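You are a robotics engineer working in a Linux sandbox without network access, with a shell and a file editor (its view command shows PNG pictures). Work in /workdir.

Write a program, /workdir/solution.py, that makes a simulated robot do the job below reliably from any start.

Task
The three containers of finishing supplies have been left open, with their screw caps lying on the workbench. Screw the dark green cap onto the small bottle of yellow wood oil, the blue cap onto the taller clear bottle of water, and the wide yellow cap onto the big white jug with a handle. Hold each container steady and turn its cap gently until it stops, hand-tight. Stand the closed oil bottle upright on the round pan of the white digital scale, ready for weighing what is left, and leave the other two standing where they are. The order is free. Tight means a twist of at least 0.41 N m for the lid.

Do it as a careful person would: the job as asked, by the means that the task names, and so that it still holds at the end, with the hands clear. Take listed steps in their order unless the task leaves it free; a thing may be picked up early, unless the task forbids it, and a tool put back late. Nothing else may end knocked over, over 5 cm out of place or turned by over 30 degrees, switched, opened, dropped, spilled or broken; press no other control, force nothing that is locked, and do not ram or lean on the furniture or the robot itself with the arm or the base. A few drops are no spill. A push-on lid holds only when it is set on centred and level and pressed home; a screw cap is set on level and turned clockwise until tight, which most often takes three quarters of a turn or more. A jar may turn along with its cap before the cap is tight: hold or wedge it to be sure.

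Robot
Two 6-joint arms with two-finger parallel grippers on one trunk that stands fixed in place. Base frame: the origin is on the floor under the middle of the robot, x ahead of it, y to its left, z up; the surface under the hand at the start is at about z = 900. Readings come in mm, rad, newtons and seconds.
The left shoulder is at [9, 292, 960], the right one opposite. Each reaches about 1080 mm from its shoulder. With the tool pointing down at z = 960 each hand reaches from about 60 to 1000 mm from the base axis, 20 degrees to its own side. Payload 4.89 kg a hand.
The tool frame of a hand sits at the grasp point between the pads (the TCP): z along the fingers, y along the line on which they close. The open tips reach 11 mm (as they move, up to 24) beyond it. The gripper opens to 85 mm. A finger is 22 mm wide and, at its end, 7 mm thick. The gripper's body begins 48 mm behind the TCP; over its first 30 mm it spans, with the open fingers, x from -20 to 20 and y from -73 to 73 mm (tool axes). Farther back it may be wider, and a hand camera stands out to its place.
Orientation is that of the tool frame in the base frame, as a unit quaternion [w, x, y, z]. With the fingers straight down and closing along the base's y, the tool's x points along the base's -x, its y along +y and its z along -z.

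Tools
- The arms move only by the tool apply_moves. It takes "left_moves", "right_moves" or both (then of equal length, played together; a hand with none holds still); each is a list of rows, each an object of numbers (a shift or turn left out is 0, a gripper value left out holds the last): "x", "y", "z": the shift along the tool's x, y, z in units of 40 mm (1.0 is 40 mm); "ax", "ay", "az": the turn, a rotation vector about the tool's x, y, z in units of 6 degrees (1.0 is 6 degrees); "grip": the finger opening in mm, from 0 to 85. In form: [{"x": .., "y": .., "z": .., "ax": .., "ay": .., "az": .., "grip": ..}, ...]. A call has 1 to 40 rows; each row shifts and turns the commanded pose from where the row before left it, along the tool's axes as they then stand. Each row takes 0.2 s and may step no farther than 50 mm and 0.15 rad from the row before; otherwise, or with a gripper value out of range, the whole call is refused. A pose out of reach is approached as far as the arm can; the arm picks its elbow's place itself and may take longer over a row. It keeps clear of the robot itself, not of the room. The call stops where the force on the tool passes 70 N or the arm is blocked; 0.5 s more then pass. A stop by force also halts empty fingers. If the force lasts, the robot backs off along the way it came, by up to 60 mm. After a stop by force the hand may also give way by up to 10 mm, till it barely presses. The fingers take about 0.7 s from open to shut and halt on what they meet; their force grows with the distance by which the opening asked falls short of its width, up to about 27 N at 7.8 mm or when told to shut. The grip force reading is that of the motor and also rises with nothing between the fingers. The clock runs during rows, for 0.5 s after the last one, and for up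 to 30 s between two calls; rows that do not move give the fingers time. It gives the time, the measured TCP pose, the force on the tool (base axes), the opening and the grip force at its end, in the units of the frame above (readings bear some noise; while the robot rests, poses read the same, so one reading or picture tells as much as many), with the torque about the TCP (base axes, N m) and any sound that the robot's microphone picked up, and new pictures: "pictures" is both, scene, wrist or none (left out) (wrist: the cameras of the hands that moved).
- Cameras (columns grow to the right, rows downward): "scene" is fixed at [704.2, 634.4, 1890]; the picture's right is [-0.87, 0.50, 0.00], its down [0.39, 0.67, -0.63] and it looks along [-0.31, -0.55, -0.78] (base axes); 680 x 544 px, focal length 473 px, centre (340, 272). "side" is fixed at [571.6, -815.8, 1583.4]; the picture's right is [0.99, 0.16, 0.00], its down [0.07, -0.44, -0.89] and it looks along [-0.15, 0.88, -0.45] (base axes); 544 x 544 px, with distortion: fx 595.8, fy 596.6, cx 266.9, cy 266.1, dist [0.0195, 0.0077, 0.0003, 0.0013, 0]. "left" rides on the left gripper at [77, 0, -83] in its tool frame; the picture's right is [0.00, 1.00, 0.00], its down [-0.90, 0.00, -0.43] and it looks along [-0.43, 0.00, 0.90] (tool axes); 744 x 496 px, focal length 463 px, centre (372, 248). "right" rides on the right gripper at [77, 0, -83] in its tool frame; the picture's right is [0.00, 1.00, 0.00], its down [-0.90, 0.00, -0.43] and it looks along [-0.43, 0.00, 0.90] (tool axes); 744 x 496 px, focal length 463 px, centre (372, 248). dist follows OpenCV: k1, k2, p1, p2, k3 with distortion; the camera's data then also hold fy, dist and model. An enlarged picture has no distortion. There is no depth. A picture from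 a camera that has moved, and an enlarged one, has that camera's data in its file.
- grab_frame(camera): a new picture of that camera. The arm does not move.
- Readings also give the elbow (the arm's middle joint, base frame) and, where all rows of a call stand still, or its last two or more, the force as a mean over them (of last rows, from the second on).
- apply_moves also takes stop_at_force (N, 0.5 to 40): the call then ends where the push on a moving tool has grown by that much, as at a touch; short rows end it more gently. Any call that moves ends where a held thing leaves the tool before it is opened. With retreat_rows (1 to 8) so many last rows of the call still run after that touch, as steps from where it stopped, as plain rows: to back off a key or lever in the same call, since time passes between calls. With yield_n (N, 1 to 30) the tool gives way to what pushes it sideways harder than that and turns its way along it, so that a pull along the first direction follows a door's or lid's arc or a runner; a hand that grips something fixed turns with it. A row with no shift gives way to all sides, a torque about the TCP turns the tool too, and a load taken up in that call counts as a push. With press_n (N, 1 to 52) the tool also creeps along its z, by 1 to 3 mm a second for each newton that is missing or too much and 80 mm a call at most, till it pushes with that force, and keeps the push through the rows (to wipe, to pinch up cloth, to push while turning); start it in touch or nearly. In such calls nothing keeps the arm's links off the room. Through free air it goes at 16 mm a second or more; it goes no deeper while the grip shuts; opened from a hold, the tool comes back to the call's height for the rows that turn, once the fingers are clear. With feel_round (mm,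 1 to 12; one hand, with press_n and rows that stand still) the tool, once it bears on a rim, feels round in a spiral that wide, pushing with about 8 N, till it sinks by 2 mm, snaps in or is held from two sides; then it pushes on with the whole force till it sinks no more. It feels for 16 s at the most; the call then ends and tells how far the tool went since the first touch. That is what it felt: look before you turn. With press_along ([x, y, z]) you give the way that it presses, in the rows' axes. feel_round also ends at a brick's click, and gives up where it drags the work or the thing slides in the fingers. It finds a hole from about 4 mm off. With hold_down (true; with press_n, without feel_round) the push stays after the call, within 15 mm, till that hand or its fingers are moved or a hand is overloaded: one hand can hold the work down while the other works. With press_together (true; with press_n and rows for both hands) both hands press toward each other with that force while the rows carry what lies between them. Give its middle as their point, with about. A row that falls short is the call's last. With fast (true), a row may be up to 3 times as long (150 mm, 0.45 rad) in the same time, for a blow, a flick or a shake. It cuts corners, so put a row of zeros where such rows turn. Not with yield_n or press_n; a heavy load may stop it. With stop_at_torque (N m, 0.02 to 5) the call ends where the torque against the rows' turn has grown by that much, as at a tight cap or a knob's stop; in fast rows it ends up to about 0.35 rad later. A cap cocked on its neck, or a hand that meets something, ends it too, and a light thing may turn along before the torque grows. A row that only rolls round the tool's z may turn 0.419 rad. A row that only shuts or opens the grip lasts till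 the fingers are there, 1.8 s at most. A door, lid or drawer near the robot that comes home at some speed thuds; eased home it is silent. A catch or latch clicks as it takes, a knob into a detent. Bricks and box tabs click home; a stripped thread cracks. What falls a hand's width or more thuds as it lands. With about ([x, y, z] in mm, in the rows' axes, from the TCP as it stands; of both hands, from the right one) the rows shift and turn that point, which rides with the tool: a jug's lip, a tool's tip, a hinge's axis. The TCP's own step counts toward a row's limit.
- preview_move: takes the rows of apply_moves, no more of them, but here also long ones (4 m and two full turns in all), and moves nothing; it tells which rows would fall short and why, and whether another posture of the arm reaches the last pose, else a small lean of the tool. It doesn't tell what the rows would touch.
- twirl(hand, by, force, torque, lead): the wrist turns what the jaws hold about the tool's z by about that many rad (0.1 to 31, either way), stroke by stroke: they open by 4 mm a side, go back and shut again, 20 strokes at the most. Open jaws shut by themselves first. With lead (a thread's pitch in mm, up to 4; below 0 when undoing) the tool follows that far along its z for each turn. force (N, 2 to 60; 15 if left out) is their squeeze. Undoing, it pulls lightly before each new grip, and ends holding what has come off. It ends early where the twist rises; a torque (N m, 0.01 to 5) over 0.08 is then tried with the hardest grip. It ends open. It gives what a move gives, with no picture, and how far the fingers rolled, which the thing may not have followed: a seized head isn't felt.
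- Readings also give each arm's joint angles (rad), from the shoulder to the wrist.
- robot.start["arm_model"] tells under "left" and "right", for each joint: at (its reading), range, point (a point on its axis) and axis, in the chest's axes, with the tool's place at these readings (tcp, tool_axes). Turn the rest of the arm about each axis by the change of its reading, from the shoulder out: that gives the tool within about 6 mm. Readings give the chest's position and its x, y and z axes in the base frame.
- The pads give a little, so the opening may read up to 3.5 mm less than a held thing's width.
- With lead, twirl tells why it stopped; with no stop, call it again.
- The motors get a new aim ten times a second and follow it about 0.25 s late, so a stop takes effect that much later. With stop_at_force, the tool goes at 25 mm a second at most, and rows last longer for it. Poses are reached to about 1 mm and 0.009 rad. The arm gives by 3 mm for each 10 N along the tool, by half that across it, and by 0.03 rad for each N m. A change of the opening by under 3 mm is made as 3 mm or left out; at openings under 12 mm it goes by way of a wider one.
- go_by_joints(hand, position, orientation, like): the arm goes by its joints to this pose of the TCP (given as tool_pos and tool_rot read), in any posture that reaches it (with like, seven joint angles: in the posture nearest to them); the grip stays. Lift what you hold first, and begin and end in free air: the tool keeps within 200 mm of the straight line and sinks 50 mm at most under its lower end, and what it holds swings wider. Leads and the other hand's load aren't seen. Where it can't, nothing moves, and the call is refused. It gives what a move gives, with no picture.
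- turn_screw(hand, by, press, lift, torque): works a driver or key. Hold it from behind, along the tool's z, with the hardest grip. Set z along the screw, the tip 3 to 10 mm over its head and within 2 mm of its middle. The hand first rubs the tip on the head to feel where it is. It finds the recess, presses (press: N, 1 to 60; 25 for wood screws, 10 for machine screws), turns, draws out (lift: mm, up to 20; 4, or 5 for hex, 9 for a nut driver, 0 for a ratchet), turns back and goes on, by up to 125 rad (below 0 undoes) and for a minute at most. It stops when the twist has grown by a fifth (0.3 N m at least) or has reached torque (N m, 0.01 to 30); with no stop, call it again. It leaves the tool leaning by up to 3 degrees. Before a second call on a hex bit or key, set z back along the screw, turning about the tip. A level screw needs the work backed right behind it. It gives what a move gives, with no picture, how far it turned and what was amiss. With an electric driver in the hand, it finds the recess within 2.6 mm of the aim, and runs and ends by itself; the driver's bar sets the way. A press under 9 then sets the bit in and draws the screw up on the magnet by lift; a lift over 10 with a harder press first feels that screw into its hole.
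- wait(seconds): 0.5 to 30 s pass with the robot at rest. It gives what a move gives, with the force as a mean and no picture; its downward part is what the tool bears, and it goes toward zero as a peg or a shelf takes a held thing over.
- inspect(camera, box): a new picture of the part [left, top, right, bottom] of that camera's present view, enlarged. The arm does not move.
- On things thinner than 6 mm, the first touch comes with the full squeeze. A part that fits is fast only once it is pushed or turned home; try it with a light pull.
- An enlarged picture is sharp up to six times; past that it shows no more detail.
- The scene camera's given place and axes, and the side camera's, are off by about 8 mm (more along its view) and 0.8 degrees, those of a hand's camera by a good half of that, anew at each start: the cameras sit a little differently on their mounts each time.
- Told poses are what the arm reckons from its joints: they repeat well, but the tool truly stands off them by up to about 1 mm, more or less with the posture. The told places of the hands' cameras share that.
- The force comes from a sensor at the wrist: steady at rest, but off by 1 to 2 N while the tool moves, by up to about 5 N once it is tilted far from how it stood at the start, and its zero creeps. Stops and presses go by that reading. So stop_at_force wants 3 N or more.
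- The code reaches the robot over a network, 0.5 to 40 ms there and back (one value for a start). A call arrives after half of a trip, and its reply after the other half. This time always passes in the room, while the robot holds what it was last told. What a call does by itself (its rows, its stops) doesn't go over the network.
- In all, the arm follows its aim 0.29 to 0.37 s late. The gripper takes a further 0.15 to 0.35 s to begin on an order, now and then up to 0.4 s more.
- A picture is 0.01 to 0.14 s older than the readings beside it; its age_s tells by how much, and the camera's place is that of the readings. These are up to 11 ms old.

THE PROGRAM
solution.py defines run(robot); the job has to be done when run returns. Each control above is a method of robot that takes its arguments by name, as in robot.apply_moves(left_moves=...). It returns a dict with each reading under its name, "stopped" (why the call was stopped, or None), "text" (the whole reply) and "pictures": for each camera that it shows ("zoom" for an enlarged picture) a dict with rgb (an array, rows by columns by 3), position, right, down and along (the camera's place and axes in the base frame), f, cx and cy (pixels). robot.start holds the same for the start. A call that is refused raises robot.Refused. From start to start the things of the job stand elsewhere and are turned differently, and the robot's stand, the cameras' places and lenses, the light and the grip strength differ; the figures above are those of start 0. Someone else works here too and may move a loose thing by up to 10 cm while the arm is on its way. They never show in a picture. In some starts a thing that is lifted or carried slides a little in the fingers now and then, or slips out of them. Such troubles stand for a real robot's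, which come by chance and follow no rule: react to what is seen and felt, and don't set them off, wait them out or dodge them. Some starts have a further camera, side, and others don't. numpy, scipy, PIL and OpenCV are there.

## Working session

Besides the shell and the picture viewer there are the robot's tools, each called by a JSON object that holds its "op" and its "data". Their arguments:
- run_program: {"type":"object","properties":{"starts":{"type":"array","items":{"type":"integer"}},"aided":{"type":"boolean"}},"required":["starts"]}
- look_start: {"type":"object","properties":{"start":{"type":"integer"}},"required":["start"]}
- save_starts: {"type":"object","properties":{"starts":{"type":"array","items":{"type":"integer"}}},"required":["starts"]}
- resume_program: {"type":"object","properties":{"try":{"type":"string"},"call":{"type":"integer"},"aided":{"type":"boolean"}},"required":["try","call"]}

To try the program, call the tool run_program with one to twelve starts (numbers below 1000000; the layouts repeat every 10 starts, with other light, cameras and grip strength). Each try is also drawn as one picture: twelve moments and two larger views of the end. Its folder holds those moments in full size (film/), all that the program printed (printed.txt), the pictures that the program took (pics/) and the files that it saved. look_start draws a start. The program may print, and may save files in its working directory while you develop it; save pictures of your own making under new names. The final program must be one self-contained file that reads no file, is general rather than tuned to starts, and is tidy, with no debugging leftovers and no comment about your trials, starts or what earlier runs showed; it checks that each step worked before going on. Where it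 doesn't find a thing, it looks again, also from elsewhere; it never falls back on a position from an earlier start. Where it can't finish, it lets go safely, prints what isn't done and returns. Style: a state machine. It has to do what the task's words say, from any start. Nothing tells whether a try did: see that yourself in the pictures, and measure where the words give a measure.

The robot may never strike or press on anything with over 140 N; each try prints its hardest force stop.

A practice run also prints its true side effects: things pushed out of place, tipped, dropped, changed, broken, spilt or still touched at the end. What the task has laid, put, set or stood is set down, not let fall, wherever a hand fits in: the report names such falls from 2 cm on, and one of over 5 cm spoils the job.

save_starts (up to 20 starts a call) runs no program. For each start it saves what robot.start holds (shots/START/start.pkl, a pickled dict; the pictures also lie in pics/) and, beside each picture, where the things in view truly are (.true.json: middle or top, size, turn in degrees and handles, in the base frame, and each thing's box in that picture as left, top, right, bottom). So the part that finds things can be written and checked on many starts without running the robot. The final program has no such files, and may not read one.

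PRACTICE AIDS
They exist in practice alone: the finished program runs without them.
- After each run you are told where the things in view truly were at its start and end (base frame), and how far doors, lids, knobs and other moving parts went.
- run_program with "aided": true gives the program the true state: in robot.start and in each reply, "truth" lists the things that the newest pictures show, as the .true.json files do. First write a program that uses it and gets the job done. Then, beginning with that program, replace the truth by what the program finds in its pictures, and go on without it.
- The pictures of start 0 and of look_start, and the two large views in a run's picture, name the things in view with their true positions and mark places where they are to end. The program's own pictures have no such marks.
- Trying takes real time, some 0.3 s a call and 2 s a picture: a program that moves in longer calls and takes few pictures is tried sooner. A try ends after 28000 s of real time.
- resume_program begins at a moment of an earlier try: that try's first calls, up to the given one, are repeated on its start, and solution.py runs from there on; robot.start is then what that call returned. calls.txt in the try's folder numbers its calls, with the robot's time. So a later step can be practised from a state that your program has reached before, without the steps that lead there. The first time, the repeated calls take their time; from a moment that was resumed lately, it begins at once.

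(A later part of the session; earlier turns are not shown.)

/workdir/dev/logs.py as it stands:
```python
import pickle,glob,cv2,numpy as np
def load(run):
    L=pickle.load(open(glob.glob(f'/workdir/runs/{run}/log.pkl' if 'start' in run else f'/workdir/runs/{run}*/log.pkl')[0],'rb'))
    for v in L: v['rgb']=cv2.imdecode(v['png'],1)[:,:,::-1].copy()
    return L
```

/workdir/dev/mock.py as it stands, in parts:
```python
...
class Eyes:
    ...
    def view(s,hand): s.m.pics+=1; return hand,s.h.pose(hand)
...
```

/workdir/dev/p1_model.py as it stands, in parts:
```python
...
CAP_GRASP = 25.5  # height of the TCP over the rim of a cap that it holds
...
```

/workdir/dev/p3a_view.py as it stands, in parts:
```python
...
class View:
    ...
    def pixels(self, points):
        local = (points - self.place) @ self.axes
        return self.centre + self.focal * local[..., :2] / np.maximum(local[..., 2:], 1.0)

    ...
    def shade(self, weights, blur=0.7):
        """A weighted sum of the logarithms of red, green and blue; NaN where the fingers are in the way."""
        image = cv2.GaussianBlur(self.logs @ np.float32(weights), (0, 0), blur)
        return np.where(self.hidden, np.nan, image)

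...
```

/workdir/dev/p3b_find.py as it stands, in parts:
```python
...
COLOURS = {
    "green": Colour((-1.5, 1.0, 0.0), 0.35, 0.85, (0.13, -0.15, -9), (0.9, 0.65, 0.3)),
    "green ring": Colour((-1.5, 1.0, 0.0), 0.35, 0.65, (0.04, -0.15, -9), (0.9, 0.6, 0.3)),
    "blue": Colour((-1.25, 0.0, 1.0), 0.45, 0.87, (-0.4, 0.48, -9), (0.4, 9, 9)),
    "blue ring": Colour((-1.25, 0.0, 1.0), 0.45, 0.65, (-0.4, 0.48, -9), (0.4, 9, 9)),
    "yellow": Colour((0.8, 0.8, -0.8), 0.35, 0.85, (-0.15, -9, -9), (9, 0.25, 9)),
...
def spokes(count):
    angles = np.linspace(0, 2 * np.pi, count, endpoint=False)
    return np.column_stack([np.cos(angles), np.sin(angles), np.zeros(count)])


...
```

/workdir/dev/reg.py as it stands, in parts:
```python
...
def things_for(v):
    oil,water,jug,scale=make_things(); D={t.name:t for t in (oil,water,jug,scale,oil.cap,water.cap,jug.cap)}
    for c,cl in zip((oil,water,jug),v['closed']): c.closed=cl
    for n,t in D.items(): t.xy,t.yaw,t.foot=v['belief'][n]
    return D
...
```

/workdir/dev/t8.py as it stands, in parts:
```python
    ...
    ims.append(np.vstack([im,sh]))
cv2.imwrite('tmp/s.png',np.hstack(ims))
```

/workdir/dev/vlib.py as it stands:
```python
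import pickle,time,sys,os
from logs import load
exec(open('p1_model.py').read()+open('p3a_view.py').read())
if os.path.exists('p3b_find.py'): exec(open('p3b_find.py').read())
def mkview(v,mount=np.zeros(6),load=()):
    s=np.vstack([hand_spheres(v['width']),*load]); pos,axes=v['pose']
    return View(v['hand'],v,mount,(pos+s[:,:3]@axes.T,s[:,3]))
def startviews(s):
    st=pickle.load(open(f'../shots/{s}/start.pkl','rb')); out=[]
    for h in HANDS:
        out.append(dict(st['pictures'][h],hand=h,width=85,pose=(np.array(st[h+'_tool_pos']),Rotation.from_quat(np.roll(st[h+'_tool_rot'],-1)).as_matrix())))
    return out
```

```bash
cd /workdir/dev; cat > slide.py <<'E'
# where a held cap or bottle truly is, in the tool frame
import sys,glob,os,numpy as np
from logs import load
for run in [os.path.basename(d) for a in sys.argv[1:] for d in sorted(glob.glob(f'../runs/{a}*')) if os.path.exists(d+'/log.pkl')]:
    out=[]
    for i,v in enumerate(load(run)):
        p,R=v['pose']
        for t in v['truth'] or []:
            if 'centre' not in t: continue
            d=R.T@(np.array(t['centre'])-p)
            if np.linalg.norm(d)<40 and (t['name']=='lid' and v['width']<50 and 'let_go' not in v['where'] or 'oil' in t['name'] and 55<v['width']<65):
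                out.append(f"{i}{t['name'][0]}({d[0]:.1f},{d[1]:.1f},{d[2]:.1f})")
    print(run,' '.join(out))
E
python slide.py 012 013; python - <<'E'
from logs import load
v=load('013_start24')[58]
print(v['truth'])
E
```

```text
012_start0 24l(-1.6,0.4,17.0) 25l(-1.9,0.2,16.9) 26l(-1.9,0.2,16.8) 27l(-1.5,0.4,16.7) 34b(5.0,0.9,4.0) 35b(4.6,0.8,3.9) 36b(4.9,0.5,3.8) 37b(5.5,0.0,4.3) 38b(4.7,-0.2,4.3) 39b(4.9,-1.1,4.7)
012_start3 24l(-1.3,-0.7,17.0) 25l(-1.0,-0.8,13.3) 26l(-0.8,-0.8,13.3) 27l(-0.8,-0.5,13.2)
012_start5 22l(-0.8,0.0,17.7) 23l(-0.9,-0.0,17.1)
013_start20 18l(-1.9,0.1,17.6) 19l(-1.4,0.4,18.2) 20l(-1.4,0.3,18.2) 21l(-2.2,0.3,17.3) 26b(7.7,-0.1,6.8) 27b(8.0,0.4,6.9) 28b(8.1,0.5,6.6) 29b(7.9,-0.3,7.1) 30b(7.8,0.5,7.2) 31b(7.9,0.2,7.5) 36l(-0.5,0.8,18.0) 37l(-1.1,0.4,18.1) 38l(-0.8,0.3,18.1) 39l(-0.9,0.0,17.6) 45l(1.2,0.4,14.3) 46l(1.2,0.8,13.7) 51l(-0.9,0.4,14.2) 52l(-0.5,0.6,13.6) 57l(0.6,0.8,13.8) 58l(0.1,0.5,13.6) 63l(-0.3,0.1,14.4) 64l(-0.2,0.2,13.7)
013_start23 20l(-0.4,-0.4,18.0) 21l(0.0,0.3,17.8) 22l(0.2,0.3,17.6) 23l(-0.1,0.1,18.0)
013_start24 21l(-1.1,0.2,18.1) 22l(-1.6,-0.0,13.1) 23l(-1.8,0.3,13.7) 24l(-1.8,0.4,14.1) 34b(5.0,-0.2,3.6) 35b(5.0,-0.2,3.1) 36b(4.5,-0.5,3.4) 37b(4.5,-0.4,3.0) 38b(4.2,-0.3,3.2) 39b(4.4,-0.4,3.4) 45l(0.8,0.0,16.9) 46l(0.1,-0.2,16.5) 47l(0.1,-0.2,16.5) 48l(0.3,0.1,17.1) 54l(-1.7,0.2,14.8)
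[{'name': 'bottle of wood oil', 'centre': [834.0, 288.0, 1012.0], 'size': [60.0, 60.0, 148.0], 'yaw': -172.0, 'tilt': 0, 'foot_top_z': [938.0, 1086.0]}, {'name': 'bottle of clean water', 'centre': [503.0, -69.0, 994.0], 'size': [74.0, 74.0, 188.0], 'yaw': -20.0, 'tilt': 0, 'foot_top_z': [900.0, 1088.0]}, {'name': 'deionised water jug', 'centre': [467.0, -396.0, 1034.0], 'size': [170.0, 118.0, 268.0], 'yaw': -104.0, 'tilt': 0, 'foot_top_z': [900.0, 1168.0], 'handles': [[450.0, -464.0, 1071.0]]}, {'name': 'scale pan', 'top': [832.0, 291.0, 937.0], 'size': [100.0, 100.0], 'yaw': -90.0}, {'name': 'lid', 'centre': [458.0, -218.0, 911.0], 'size': [48.0, 48.0, 22.0], 'yaw': -70.0, 'tilt': 180, 'foot_top_z': [900.0, 922.0]}, {'name': 'lid', 'centre': [503.0, -69.0, 1083.0], 'size': [34.0, 34.0, 16.0], 'yaw': 24.0, 'tilt': 0, 'foot_top_z': [1075.0, 1091.0]}, {'name': 'green resin and wood plaque', 'centre': [830.0, -174.0, 907.0], 'size': [110.0, 197.0, 14.0], 'yaw': -90.0, 'tilt': 0, 'foot_top_z': [900.0, 914.0]}, {'name': 'dark slate three-twenty-grit sandpaper', 'centre': [684.0, -551.0, 901.0], 'corners': [[731.0, -580.0, 901.0], [708.0, -503.0, 902.0], [638.0, -517.0, 902.0], [659.0, -603.0, 900.0]], 'top_z': 902.0, 'own_corners': [[638.0, -517.0, 902.0], [659.0, -603.0, 900.0], [731.0, -580.0, 901.0], [708.0, -503.0, 902.0]], 'lies_open': 1.0}, {'name': 'clear plastic water cup', 'centre': [828.0, -395.0, 936.0], 'size': [78.0, 78.0, 71.0], 'yaw': -90.0, 'tilt': 0, 'foot_top_z': [900.0, 971.0]}, {'name': 'narrow twelve-hundred-grit sandpaper strip', 'centre': [863.0, -305.0, 903.0], 'corners': [[902.0, -306.0, 902.0], [906.0, -287.0, 903.0], [813.0, -300.0, 902.0], [831.0, -328.0, 901.0]], 'top_z': 904.0, 'own_corners': [[813.0, -300.0, 902.0], [831.0, -328.0, 901.0], [902.0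, -306.0, 902.0], [906.0, -287.0, 903.0]], 'lies_open': 1.0}, {'name': 'grey four-hundred-grit sandpaper', 'centre': [867.0, -293.0, 900.0], 'corners': [[916.0, -252.0, 900.0], [826.0, -238.0, 900.0], [825.0, -332.0, 900.0], [901.0, -354.0, 900.0]], 'top_z': 900.0, 'own_corners': [[826.0, -238.0, 900.0], [825.0, -332.0, 900.0], [901.0, -354.0, 900.0], [916.0, -252.0, 900.0]], 'lies_open': 1.0}, {'name': 'worn teal two-forty-grit sandpaper', 'centre': [711.0, -549.0, 900.0], 'corners': [[759.0, -581.0, 900.0], [729.0, -497.0, 900.0], [658.0, -517.0, 900.0], [691.0, -602.0, 900.0]], 'top_z': 900.0, 'own_corners': [[658.0, -517.0, 900.0], [691.0, -602.0, 900.0], [759.0, -581.0, 900.0], [729.0, -497.0, 900.0]], 'lies_open': 1.0}, {'name': 'black fifteen-hundred-grit sandpaper', 'centre': [874.0, -277.0, 901.0], 'corners': [[935.0, -329.0, 901.0], [929.0, -231.0, 901.0], [819.0, -239.0, 901.0], [814.0, -307.0, 901.0]], 'top_z': 901.0, 'own_corners': [[819.0, -239.0, 901.0], [814.0, -307.0, 901.0], [935.0, -329.0, 901.0], [929.0, -231.0, 901.0]], 'lies_open': 1.0}, {'name': 'dark blue thousand-grit sandpaper', 'centre': [878.0, -267.0, 902.0], 'corners': [[946.0, -234.0, 904.0], [845.0, -240.0, 902.0], [809.0, -299.0, 902.0], [909.0, -305.0, 902.0]], 'top_z': 904.0, 'own_corners': [[845.0, -240.0, 902.0], [809.0, -299.0, 902.0], [909.0, -305.0, 902.0], [946.0, -234.0, 904.0]], 'lies_open': 1.0}]
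```

```bash
cd /workdir/dev; cat > sil.py <<'E'
from reg import *
def outline_shares(view, image, cap, centres, axes, margin):
    across = np.cross(axes, [0.36, 0.48, 0.8]); across /= np.linalg.norm(across, axis=1, keepdims=True)
    ring = cap.radius * spokes(32)[:, :2] @ np.stack([across, np.cross(axes, across)], axis=1)
    ring=ring*(cap.radius-0.3)/cap.radius
    rims = np.concatenate([ring + side * (cap.height / 2-.3) * axes[:, None] for side in (-1, 1)], axis=1)
    middles, ways = view.pixels(centres)[:, None], spokes(72)[:, :2]
    support = ((view.pixels(centres[:, None] + rims) - middles) @ ways.T).max(axis=1)
    reach = (support[:, :, None] / np.maximum(ways @ ways.T, 1e-3)).min(axis=1)
    inside, outside = (cv2.remap(image, np.float32(middles + (reach + side * margin)[..., None] * ways), None, cv2.INTER_LINEAR, borderValue=np.nan) for side in (-1, 1))
    return np.nan_to_num(np.clip((inside - outside) / COLOURS[cap.top.colour].contrast, -0.5, 1.5)).mean(axis=1)
GRID=np.array(list(itertools.product(np.linspace(-1,1,9),repeat=3)))
def fit(view,image,cap,placed,spans):
    best=np.zeros(3)
    for scale in (1,.4,.15):
        trials=best+scale*GRID*spans
        centres,axes=placed(trials)
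        margin=max(1.0,scale*spans[0]/4*view.focal/np.linalg.norm(centres[0]-view.place))
        s=outline_shares(view,image,cap,centres,axes,margin); best=trials[s.argmax()]
    return best,s.max()
W={'green':[(-1.5,1,0),(-1,1,0)],'blue':[(-1.25,0,1),(-1,0,1)],'yellow':[(.8,.8,-.8),(.5,.5,-1)]}
if __name__=='__main__':
  for run in [os.path.basename(d) for a in sys.argv[1:] for d in sorted(glob.glob(f'../runs/{a}*')) if os.path.exists(d+'/log.pkl')]:
    L=load(run); mounts={}
    for i,v in enumerate(L):
        if 'mount' in v: mounts[v['hand']]=v['mount']
        p,R=v['pose']
        for t in v['truth'] or []:
            if t['name']!='lid' or v['width']>50 or 'let_go' in v['where']: continue
            d=R.T@(np.array(t['centre'])-p)
            if np.linalg.norm(d)>30: continue
            D=things_for(v); cap=D[v['container']].cap; view=mkview(v,mounts[v['hand']]); z0=CAP_GRASP-cap.height/2
            def placed(q): return p+np.column_stack([q[:,0],0*q[:,0],z0+q[:,1]])@R.T, np.column_stack([np.sin(q[:,2]),0*q[:,0],np.cos(q[:,2])])@R.T
            out=''
            for w in W[cap.top.colour]:
                t0=time.time(); b,s=fit(view,view.shade(w),cap,placed,np.array([8,8,.4])); out+=f' | {b[0]:.1f} {b[1]:.1f} {np.degrees(b[2]):.0f} s{s:.2f}'
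            print(run[-7:],i,cap.name[:4],v['where'][1][:9],f"true {d[0]:.1f} {d[2]-z0:.1f} {t['tilt']}",out)
  print(time.time()-t0)
E
python sil.py 012 013
```

```text
_start0 24 dark fetch_cap true -1.6 -0.5 0  | 1.2 -3.6 5 s0.60 | -1.0 -0.1 -5 s0.29
_start0 25 dark look_at true -1.9 -0.6 0  | -1.6 0.5 -2 s0.78 | -12.1 6.4 23 s0.27
_start0 26 dark look_at true -1.9 -0.7 0  | -12.4 5.6 25 s0.57 | -10.7 4.4 23 s0.22
_start0 27 dark look_at true -1.5 -0.8 0  | -9.1 2.6 25 s0.50 | -10.9 4.9 23 s0.25
_start3 24 dark fetch_cap true -1.3 -0.5 0  | 0.8 -2.8 8 s0.59 | -12.4 6.1 23 s0.28
_start3 25 dark look_at true -1.0 -4.2 0  | -2.8 -1.8 -5 s0.82 | -4.5 -0.0 -5 s0.33
_start3 26 dark look_at true -0.8 -4.2 0  | -2.8 -1.8 -4 s0.69 | -4.2 0.5 -10 s0.29
_start3 27 dark look_at true -0.8 -4.3 0  | -2.9 -2.0 -1 s0.44 | -4.8 1.0 -9 s0.27
_start5 22 dark fetch_cap true -0.8 0.2 0  | 1.4 -3.4 10 s0.55 | -4.4 5.5 -14 s0.24
_start5 23 dark look_at true -0.9 -0.4 0  | -2.5 3.6 -6 s0.74 | -3.6 5.1 -6 s0.28
start20 18 dark fetch_cap true -1.9 0.1 0  | 0.5 -2.4 5 s0.49 | -1.4 0.0 1 s0.20
start20 19 dark look_at true -1.4 0.7 1  | -5.5 5.6 -5 s0.45 | -7.7 9.1 -23 s0.21
start20 20 dark look_at true -1.4 0.7 1  | -5.5 6.1 -21 s0.52 | -11.6 4.4 25 s0.18
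start20 21 dark look_at true -2.2 -0.2 1  | -10.8 3.6 28 s0.48 | -12.4 5.6 27 s0.22
start20 36 blue fetch_cap true -0.5 0.5 0  | -1.5 2.2 -1 s0.45 | -1.4 2.1 -2 s0.39
start20 37 blue look_at true -1.1 0.6 0  | -6.1 7.6 -18 s0.56 | -2.2 1.6 4 s0.40
start20 38 blue look_at true -0.8 0.6 0  | -4.5 6.0 -25 s0.52 | -3.6 1.6 7 s0.36
start20 39 blue look_at true -0.9 0.1 1  | 0.7 -2.4 10 s0.46 | 0.7 -2.4 9 s0.42
start20 45 yell fetch_cap true 1.2 -0.2 0  | -3.4 6.1 -9 s0.58 | -3.0 5.6 -7 s0.47
start20 46 yell look_at true 1.2 -0.8 0  | -6.4 -4.5 22 s0.43 | -4.1 6.8 -11 s0.60
start20 51 yell fetch_cap true -0.9 -0.3 0  | -6.4 7.0 -6 s0.37 | -1.8 -0.4 5 s0.47
start20 52 yell look_at true -0.5 -0.9 1  | -7.2 -6.0 25 s0.43 | -5.8 6.8 -13 s0.59
start20 57 yell fetch_cap true 0.6 -0.7 0  | -6.4 10.1 2 s0.39 | -1.0 0.7 3 s0.46
start20 58 yell look_at true 0.1 -0.9 1  | -6.0 -6.0 24 s0.45 | -3.7 6.4 -15 s0.57
start20 63 yell fetch_cap true -0.3 -0.1 0  | -8.0 12.4 6 s0.39 | -4.9 7.3 -13 s0.47
start20 64 yell look_at true -0.2 -0.8 0  | -6.4 -5.6 24 s0.44 | -4.9 6.8 -13 s0.53
start23 20 dark fetch_cap true -0.4 0.5 0  | 1.2 -0.7 -26 s0.60 | -12.1 8.4 22 s0.28
start23 21 dark look_at true 0.0 0.3 0  | -3.0 3.6 -5 s0.85 | -3.8 4.4 -5 s0.38
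start23 22 dark look_at true 0.2 0.1 0  | -3.0 3.6 -5 s0.64 | -3.0 3.6 -5 s0.32
start23 23 dark look_at true -0.1 0.5 1  | -3.2 3.6 -4 s0.50 | -12.4 8.4 21 s0.27
start24 21 dark fetch_cap true -1.1 0.6 0  | -5.1 6.2 -15 s0.42 | -3.8 5.4 -23 s0.24
start24 22 dark look_at true -1.6 -4.4 0  | -3.8 0.4 -24 s0.57 | -5.2 -3.7 17 s0.19
start24 23 dark look_at true -1.8 -3.8 0  | -1.6 -1.6 -31 s0.49 | -1.0 -5.6 9 s0.15
start24 24 dark look_at true -1.8 -3.4 0  | 2.1 -8.4 8 s0.41 | -12.4 0.5 24 s0.19
start24 45 blue fetch_cap true 0.8 -0.6 0  | -0.1 0.5 -7 s0.70 | -0.7 1.4 -9 s0.63
start24 46 blue look_at true 0.1 -1.0 0  | -0.4 1.1 -11 s0.76 | -0.7 1.4 -9 s0.61
start24 47 blue look_at true 0.1 -1.0 0  | 0.1 0.2 -4 s0.57 | 1.3 -2.1 1 s0.58
start24 48 blue look_at true 0.3 -0.4 1  | -12.4 8.1 19 s0.67 | -10.8 6.0 21 s0.57
start24 54 yell fetch_cap true -1.7 0.3 0  | -2.5 3.6 -3 s0.59 | 0.1 -0.4 6 s0.61
0.06631112098693848
```

```bash
cd /workdir/dev; cat > inh.py <<'E'
from sil import *
ims=[]
for run,idx in (('012_start0',(24,25,27)),('012_start3',(24,25,27)),('013_start24',(21,22,24,46,48)),('013_start20',(19,21,37,46))):
    L=load(run)
    for i in idx:
        v=L[i]; im=(255*(v['rgb'][250:470,262:482,::-1]/255.)**0.55).astype(np.uint8); im=cv2.resize(im,None,fx=1.4,fy=1.4); cv2.putText(im,run[-4:]+':%d'%i,(3,16),0,.55,(0,255,255),1); ims.append(im)
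cv2.imwrite('tmp/s.png',np.vstack([np.hstack(ims[k:k+5]) for k in (0,5,10)]))
E
python inh.py
```

```text
(no output)
```

View /workdir/dev/tmp/s.png

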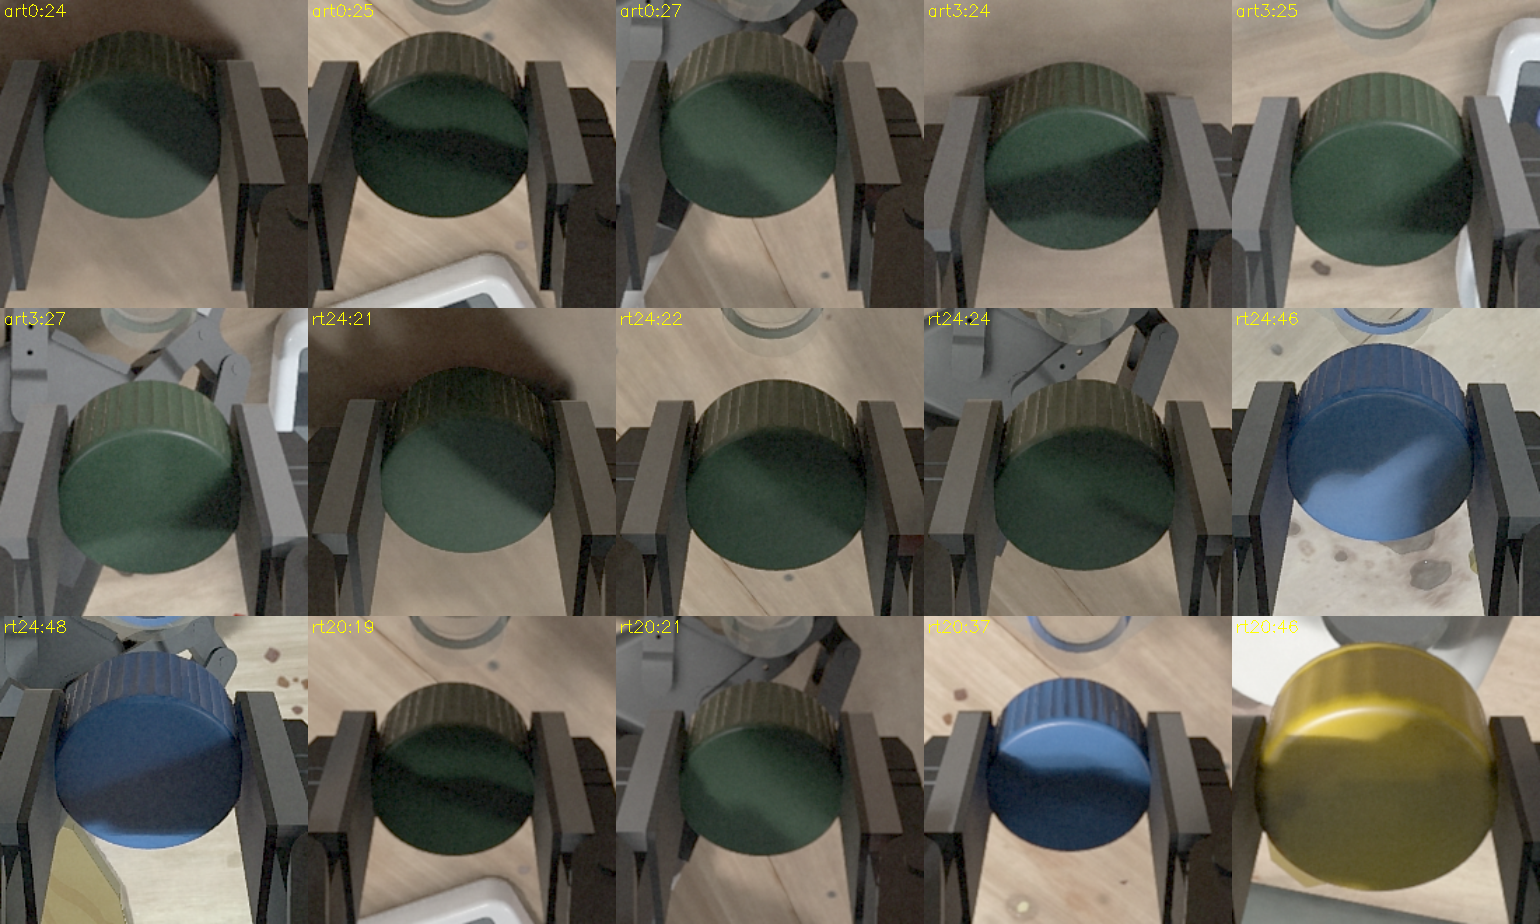

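```bash
cd /workdir/runs; grep -h -i "feel\|felt" 00*/printed.txt 01*/printed.txt 01*/trace.txt | cut -c1-420 | head -30; cd ../dev; python - <<'E'
from logs import load
import numpy as np
for r in ('012_start0','012_start3','012_start5','013_start20','013_start23','013_start24'):
    L=load(r)
    for h in ('left','right'):
        v=[v for v in L if v['hand']==h][0]; p,R=v['pose']; print(r,h,v['f'],v['cx'],v['cy'],v['rgb'].shape,(R.T@(np.array(v['position'])-p)).round(1),(R.T@np.array(v['along'])).round(2))
E
grep -h "set_cap" ../runs/01[23]*/trace.txt | cut -c1-200
```

```text
012_start0 left 463.3 372.0 248.0 (496, 744, 3) [ 76.5  -0.3 -82.6] [-0.43  0.    0.9 ]
012_start0 right 463.3 372.0 248.0 (496, 744, 3) [ 76.5  -0.6 -83.5] [-0.43 -0.    0.9 ]
012_start3 left 463.3 372.0 248.0 (496, 744, 3) [ 77.2  -0.7 -82.5] [-0.43 -0.    0.9 ]
012_start3 right 463.3 372.0 248.0 (496, 744, 3) [ 78.   -1.  -83.8] [-0.43 -0.    0.9 ]
012_start5 left 463.3 372.0 248.0 (496, 744, 3) [ 77.4  -0.3 -82.6] [-0.43 -0.    0.9 ]
012_start5 right 463.3 372.0 248.0 (496, 744, 3) [ 77.9  -0.8 -83.3] [-0.43  0.    0.9 ]
013_start20 left 463.3 372.0 248.0 (496, 744, 3) [ 76.   -0.  -82.6] [-0.43 -0.    0.9 ]
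013_start20 right 463.3 372.0 248.0 (496, 744, 3) [ 75.8  -0.9 -80.1] [-0.43 -0.    0.9 ]
013_start23 left 463.3 372.0 248.0 (496, 744, 3) [ 77.   -0.9 -82.6] [-0.43 -0.    0.9 ]
013_start23 right 463.3 372.0 248.0 (496, 744, 3) [ 78.    0.6 -83.6] [-0.43  0.    0.9 ]
013_start24 left 463.3 372.0 248.0 (496, 744, 3) [ 77.5  -0.1 -82.4] [-0.43  0.    0.9 ]
013_start24 right 463.3 372.0 248.0 (496, 744, 3) [ 76.9   1.3 -83.7] [-0.43 -0.    0.9 ]
142.5 r travel<set_cap n4 p[439.2, 76.8, 1135.2] q6 -0.52 F[0.9, 0.2, -0.2] T-0.04 w33.2/26.7  
143.3 r move<travel<set_cap n1 p[439.9, 76.5, 1133.7] q6 -0.529 F[0.5, 0.3, 0.1] T-0.04 w33.2/26.7  
146.1 r move<set_cap n6 p[439.5, 75.9, 1082.3] q6 -0.522 F[0.4, -0.1, 0.7] T0.0 w33.2/26.4  
146.9 r move<set_cap n1 p[440.4, 75.5, 1082.5] q6 -0.524 F[0.4, -0.1, 0.3] T0.0 w33.2/26.7  
147.7 r move<set_cap n1 p[439.6, 75.9, 1082.6] q6 -0.52 F[0.5, 0.3, 0.3] T-0.01 w33.2/26.6  
150.3 r lower<set_cap n10 p[439.3, 75.7, 1063.8] q6 -0.52 F[0.7, 0.0, 0.9] T0.01 w33.2/26.7 stopped in row 10 (right hand): the force on the tool changed by as much as was asked; the commanded pose no
116.6 l travel<set_cap n1 p[612.7, 231.6, 1134.0] q6 -0.271 F[-1.0, -0.8, 0.4] T-0.01 w33.1/36.7  
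117.5 l move<travel<set_cap n1 p[612.4, 230.6, 1134.2] q6 -0.253 F[0.0, -1.0, 0.7] T0.0 w33.1/36.6  
120.3 l move<set_cap n6 p[611.4, 230.2, 1082.2] q6 -0.265 F[-0.8, 0.3, 0.3] T0.01 w33.1/36.8  
121.2 l move<set_cap n1 p[612.8, 230.5, 1082.3] q6 -0.26 F[-0.8, -0.9, 0.4] T0.01 w33.1/36.2  
122.0 l move<set_cap n1 p[611.5, 230.1, 1083.5] q6 -0.265 F[-0.9, 0.0, 0.4] T0.01 w33.1/37.0  
122.9 l move<set_cap n1 p[612.6, 230.8, 1082.2] q6 -0.258 F[-0.9, -0.7, 0.7] T0.01 w33.1/36.8  
125.0 l lower<set_cap n10 p[612.5, 230.6, 1069.2] q6 -0.258 F[-1.3, -0.5, 0.7] T0.01 w33.1/37.2 stopped in row 8 (left hand): the force on the tool changed by as much as was asked; the commanded pose 
131.2 l set_cap n5 p[610.7, 232.6, 1059.6] q6 -0.262 F[-0.5, -1.1, 1.6] T0.0 w33.1/36.6 stopped in row 5 (left hand): it sank and bears again, or is held from two sides; the commanded pose is now the 
128.6 r travel<set_cap n4 p[441.0, 77.5, 1133.7] q6 -0.531 F[0.1, 0.1, -0.2] T0.0 w33.2/32.3  
129.5 r move<travel<set_cap n1 p[440.5, 76.8, 1134.3] q6 -0.522 F[0.3, -0.6, -0.4] T0.01 w33.2/33.5  
132.2 r move<set_cap n6 p[441.5, 75.0, 1082.6] q6 -0.524 F[0.0, -0.4, 0.6] T0.02 w33.2/32.7  
133.1 r move<set_cap n1 p[441.8, 76.0, 1082.1] q6 -0.522 F[0.0, -0.5, -0.2] T0.02 w33.2/32.9  
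133.9 r move<set_cap n1 p[440.3, 75.3, 1082.9] q6 -0.524 F[0.2, -0.3, -0.1] T0.01 w33.2/33.3  
134.7 r move<set_cap n1 p[441.9, 76.0, 1081.9] q6 -0.524 F[0.0, -0.2, 0.0] T0.01 w33.2/32.3  
136.5 r lower<set_cap n10 p[441.6, 75.9, 1073.7] q6 -0.524 F[0.2, -0.5, 0.0] T0.02 w33.2/32.7 stopped in row 6 (right hand): the force on the tool changed by as much as was asked; the commanded pose n
142.2 r set_cap n5 p[439.0, 75.1, 1064.0] q6 -0.518 F[-0.5, -0.5, 0.6] T0.03 w33.2/33.1 stopped in row 5 (right hand): it sank and bears again, or is held from two sides; the commanded pose is now the
313.6 r travel<set_cap n3 p[427.9, -52.9, 1173.7] q6 -0.518 F[-0.1, -0.5, -0.7] T-0.01 w33.2/32.8  
314.4 r move<travel<set_cap n1 p[427.7, -52.8, 1174.6] q6 -0.524 F[-0.4, -0.4, 0.0] T-0.01 w33.2/32.9  
317.2 r move<set_cap n6 p[428.8, -54.0, 1122.0] q6 -0.524 F[0.6, -0.4, -0.5] T0.02 w33.2/33.4  
318.1 r move<set_cap n1 p[427.9, -54.7, 1122.9] q6 -0.524 F[0.2, -0.3, -0.3] T0.02 w33.2/32.8  
318.9 r move<set_cap n1 p[428.7, -55.0, 1121.7] q6 -0.525 F[-0.2, 0.3, 0.1] T0.02 w33.2/32.9  
319.7 r move<set_cap n1 p[428.2, -53.7, 1122.3] q6 -0.522 F[-0.2, -0.4, -0.7] T0.01 w33.2/32.5  
321.4 r lower<set_cap n10 p[428.3, -53.8, 1113.8] q6 -0.522 F[0.0, -0.2, 0.9] T0.02 w33.2/32.6 stopped in row 6 (right hand): the force on the tool changed by as much as was asked; the commanded pose 
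327.2 r set_cap n5 p[425.7, -54.5, 1104.3] q6 -0.52 F[0.7, -0.8, 0.7] T0.02 w33.2/32.8 stopped in row 5 (right hand): it sank and bears again, or is held from two sides; the commanded pose is now the 
127.0 l travel<set_cap n1 p[613.6, 230.9, 1134.2] q6 -0.271 F[0.0, -0.2, -0.5] T0.0 w33.5/32.5  
127.8 l move<travel<set_cap n1 p[612.8, 229.8, 1134.0] q6 -0.255 F[0.3, 0.2, -0.4] T-0.01 w33.5/32.7  
130.5 l move<set_cap n6 p[613.3, 230.0, 1082.5] q6 -0.267 F[-0.4, 0.0, 0.1] T0.0 w33.5/33.1  
132.1 l lower<set_cap n10 p[612.5, 230.2, 1073.4] q6 -0.267 F[-0.3, 0.3, -0.1] T-0.01 w33.5/32.6 stopped in row 6 (left hand): the force on the tool changed by as much as was asked; the commanded pose
149.9 l set_cap n5 p[611.3, 234.0, 1064.5] q6 -0.295 F[-1.9, -5.5, 8.1] T-0.03 w33.5/32.6   {'the left tool went since the first touch': [-1.0, 3.5, 0.1]}
137.7 r move<travel<set_cap n1 p[421.4, 121.2, 1134.1] q6 -0.264 F[-0.1, 0.2, -0.3] T0.0 w32.7/36.5  
140.5 r move<set_cap n6 p[421.3, 122.1, 1082.4] q6 -0.262 F[0.0, -0.5, 0.1] T0.02 w32.7/36.5  
141.3 r move<set_cap n1 p[420.1, 122.5, 1082.8] q6 -0.26 F[0.0, 0.4, 0.2] T0.0 w32.7/36.9  
142.2 r move<set_cap n1 p[420.1, 122.7, 1082.8] q6 -0.26 F[-0.2, 0.0, 0.2] T0.02 w32.7/36.1  
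143.0 r move<set_cap n1 p[421.2, 122.5, 1081.6] q6 -0.264 F[0.0, 0.4, 0.2] T-0.02 w32.7/36.5  
145.1 r lower<set_cap n10 p[421.1, 122.7, 1069.4] q6 -0.264 F[1.0, -1.0, 0.9] T0.02 w32.7/36.9 stopped in row 8 (right hand): the force on the tool changed by as much as was asked; the commanded pose 
151.1 r set_cap n5 p[420.2, 119.6, 1060.1] q6 -0.264 F[0.8, 0.1, 1.0] T0.0 w32.7/36.3 stopped in row 5 (right hand): it sank and bears again, or is held from two sides; the commanded pose is now the m
361.1 l travel<set_cap n6 p[503.3, -69.2, 1173.9] q6 0.525 F[0.4, 0.0, -0.9] T0.02 w33.5/37.2  
361.9 l move<travel<set_cap n1 p[504.4, -68.1, 1174.1] q6 0.522 F[-0.1, -0.4, -0.9] T0.02 w33.5/36.9  
364.7 l move<set_cap n6 p[504.0, -70.0, 1122.6] q6 0.522 F[0.4, 0.1, 0.3] T0.02 w33.5/37.0  
365.5 l move<set_cap n1 p[502.9, -68.6, 1121.8] q6 0.524 F[0.8, -0.2, -0.1] T0.03 w33.5/37.0  
366.4 l move<set_cap n1 p[503.8, -69.7, 1122.8] q6 0.525 F[0.3, 0.0, -0.4] T0.01 w33.5/37.4  
367.2 l move<set_cap n1 p[503.8, -69.5, 1123.0] q6 0.524 F[0.5, -0.2, -0.5] T0.0 w33.5/37.0  
369.9 l lower<set_cap n10 p[503.5, -68.7, 1103.4] q6 0.522 F[1.1, -0.4, 0.5] T0.01 w33.2/36.2 stopped in row 10 (left hand): the force on the tool changed by as much as was asked; the commanded pose n
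```

```bash
cd /workdir/dev; python - <<'E'
from logs import *
import cv2,numpy as np
ims=[]
for r,idx in (('013_start20',(30,31)),('013_start24',(38,39)),('012_start0',(38,39))):
    L=load(r)
    for i in idx: ims.append(cv2.resize(L[i]['rgb'][:,:,::-1],None,fx=.75,fy=.75,interpolation=cv2.INTER_AREA))
cv2.imwrite('tmp/s.png',np.hstack([np.vstack(ims[k:k+2]) for k in (0,2,4)]))
E
grep -h "carry_bottle\|set_down" ../runs/013_start24/trace.txt | cut -c1-170
```

```text
280.0 l move<carry_bottle n2 p[427.4, 119.2, 987.8] q6 0.096 F[-0.6, 0.3, -2.5] T-0.01 w58.9/37.4  
282.3 l move<carry_bottle n8 p[531.5, 158.9, 988.3] q6 -0.33 F[-0.7, 0.5, -2.6] T-0.1 w58.3/35.1  
284.6 l move<carry_bottle n8 p[632.5, 202.9, 988.1] q6 -1.11 F[-0.6, -0.1, -3.2] T-0.1 w58.3/35.4  
285.9 l move<carry_bottle n3 p[633.4, 203.0, 1020.5] q6 -1.122 F[0.1, 0.4, -3.6] T-0.04 w58.3/35.3  
289.6 l move<carry_bottle n15 p[832.5, 283.7, 1021.4] q6 -1.44 F[-0.2, 0.2, -3.3] T-0.07 w58.3/35.1  
291.8 l lower<set_down n9 p[832.9, 283.3, 1010.9] q6 -1.44 F[0.2, 0.9, -1.4] T-0.08 w58.3/35.5 stopped in row 8 (left hand): the force on the tool changed by as much as w
293.2 l grip<let_go_of_container<set_down n1 p[832.9, 283.3, 1010.9] q6 -1.438 F[0.1, 0.5, -1.1] T-0.04 w84.8/0.1  
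295.5 l move<let_go_of_container<set_down n8 p[820.8, 221.5, 1056.4] q6 -1.309 F[-0.1, 0.8, -1.5] T-0.06 w84.8/0.0  
296.3 r move<travel<rest<set_down n1 p[330.1, -329.4, 1350.2] q6 -0.164 F[0.8, 0.1, -0.2] T0.0 w85.3/0.0  
299.6 l travel<rest<set_down n12 p[635.3, 383.3, 1373.3] q6 -1.271 F[0.2, -0.3, -1.0] T-0.01 w84.8/0.1  
302.7 l travel<rest<set_down n12 p[329.9, 330.5, 1351.0] q6 -0.169 F[0.8, 0.0, 0.1] T0.02 w84.8/0.1  
303.5 l move<travel<rest<set_down n1 p[330.3, 329.5, 1349.9] q6 -0.175 F[0.4, 0.0, 0.0] T0.03 w84.8/0.0  
```

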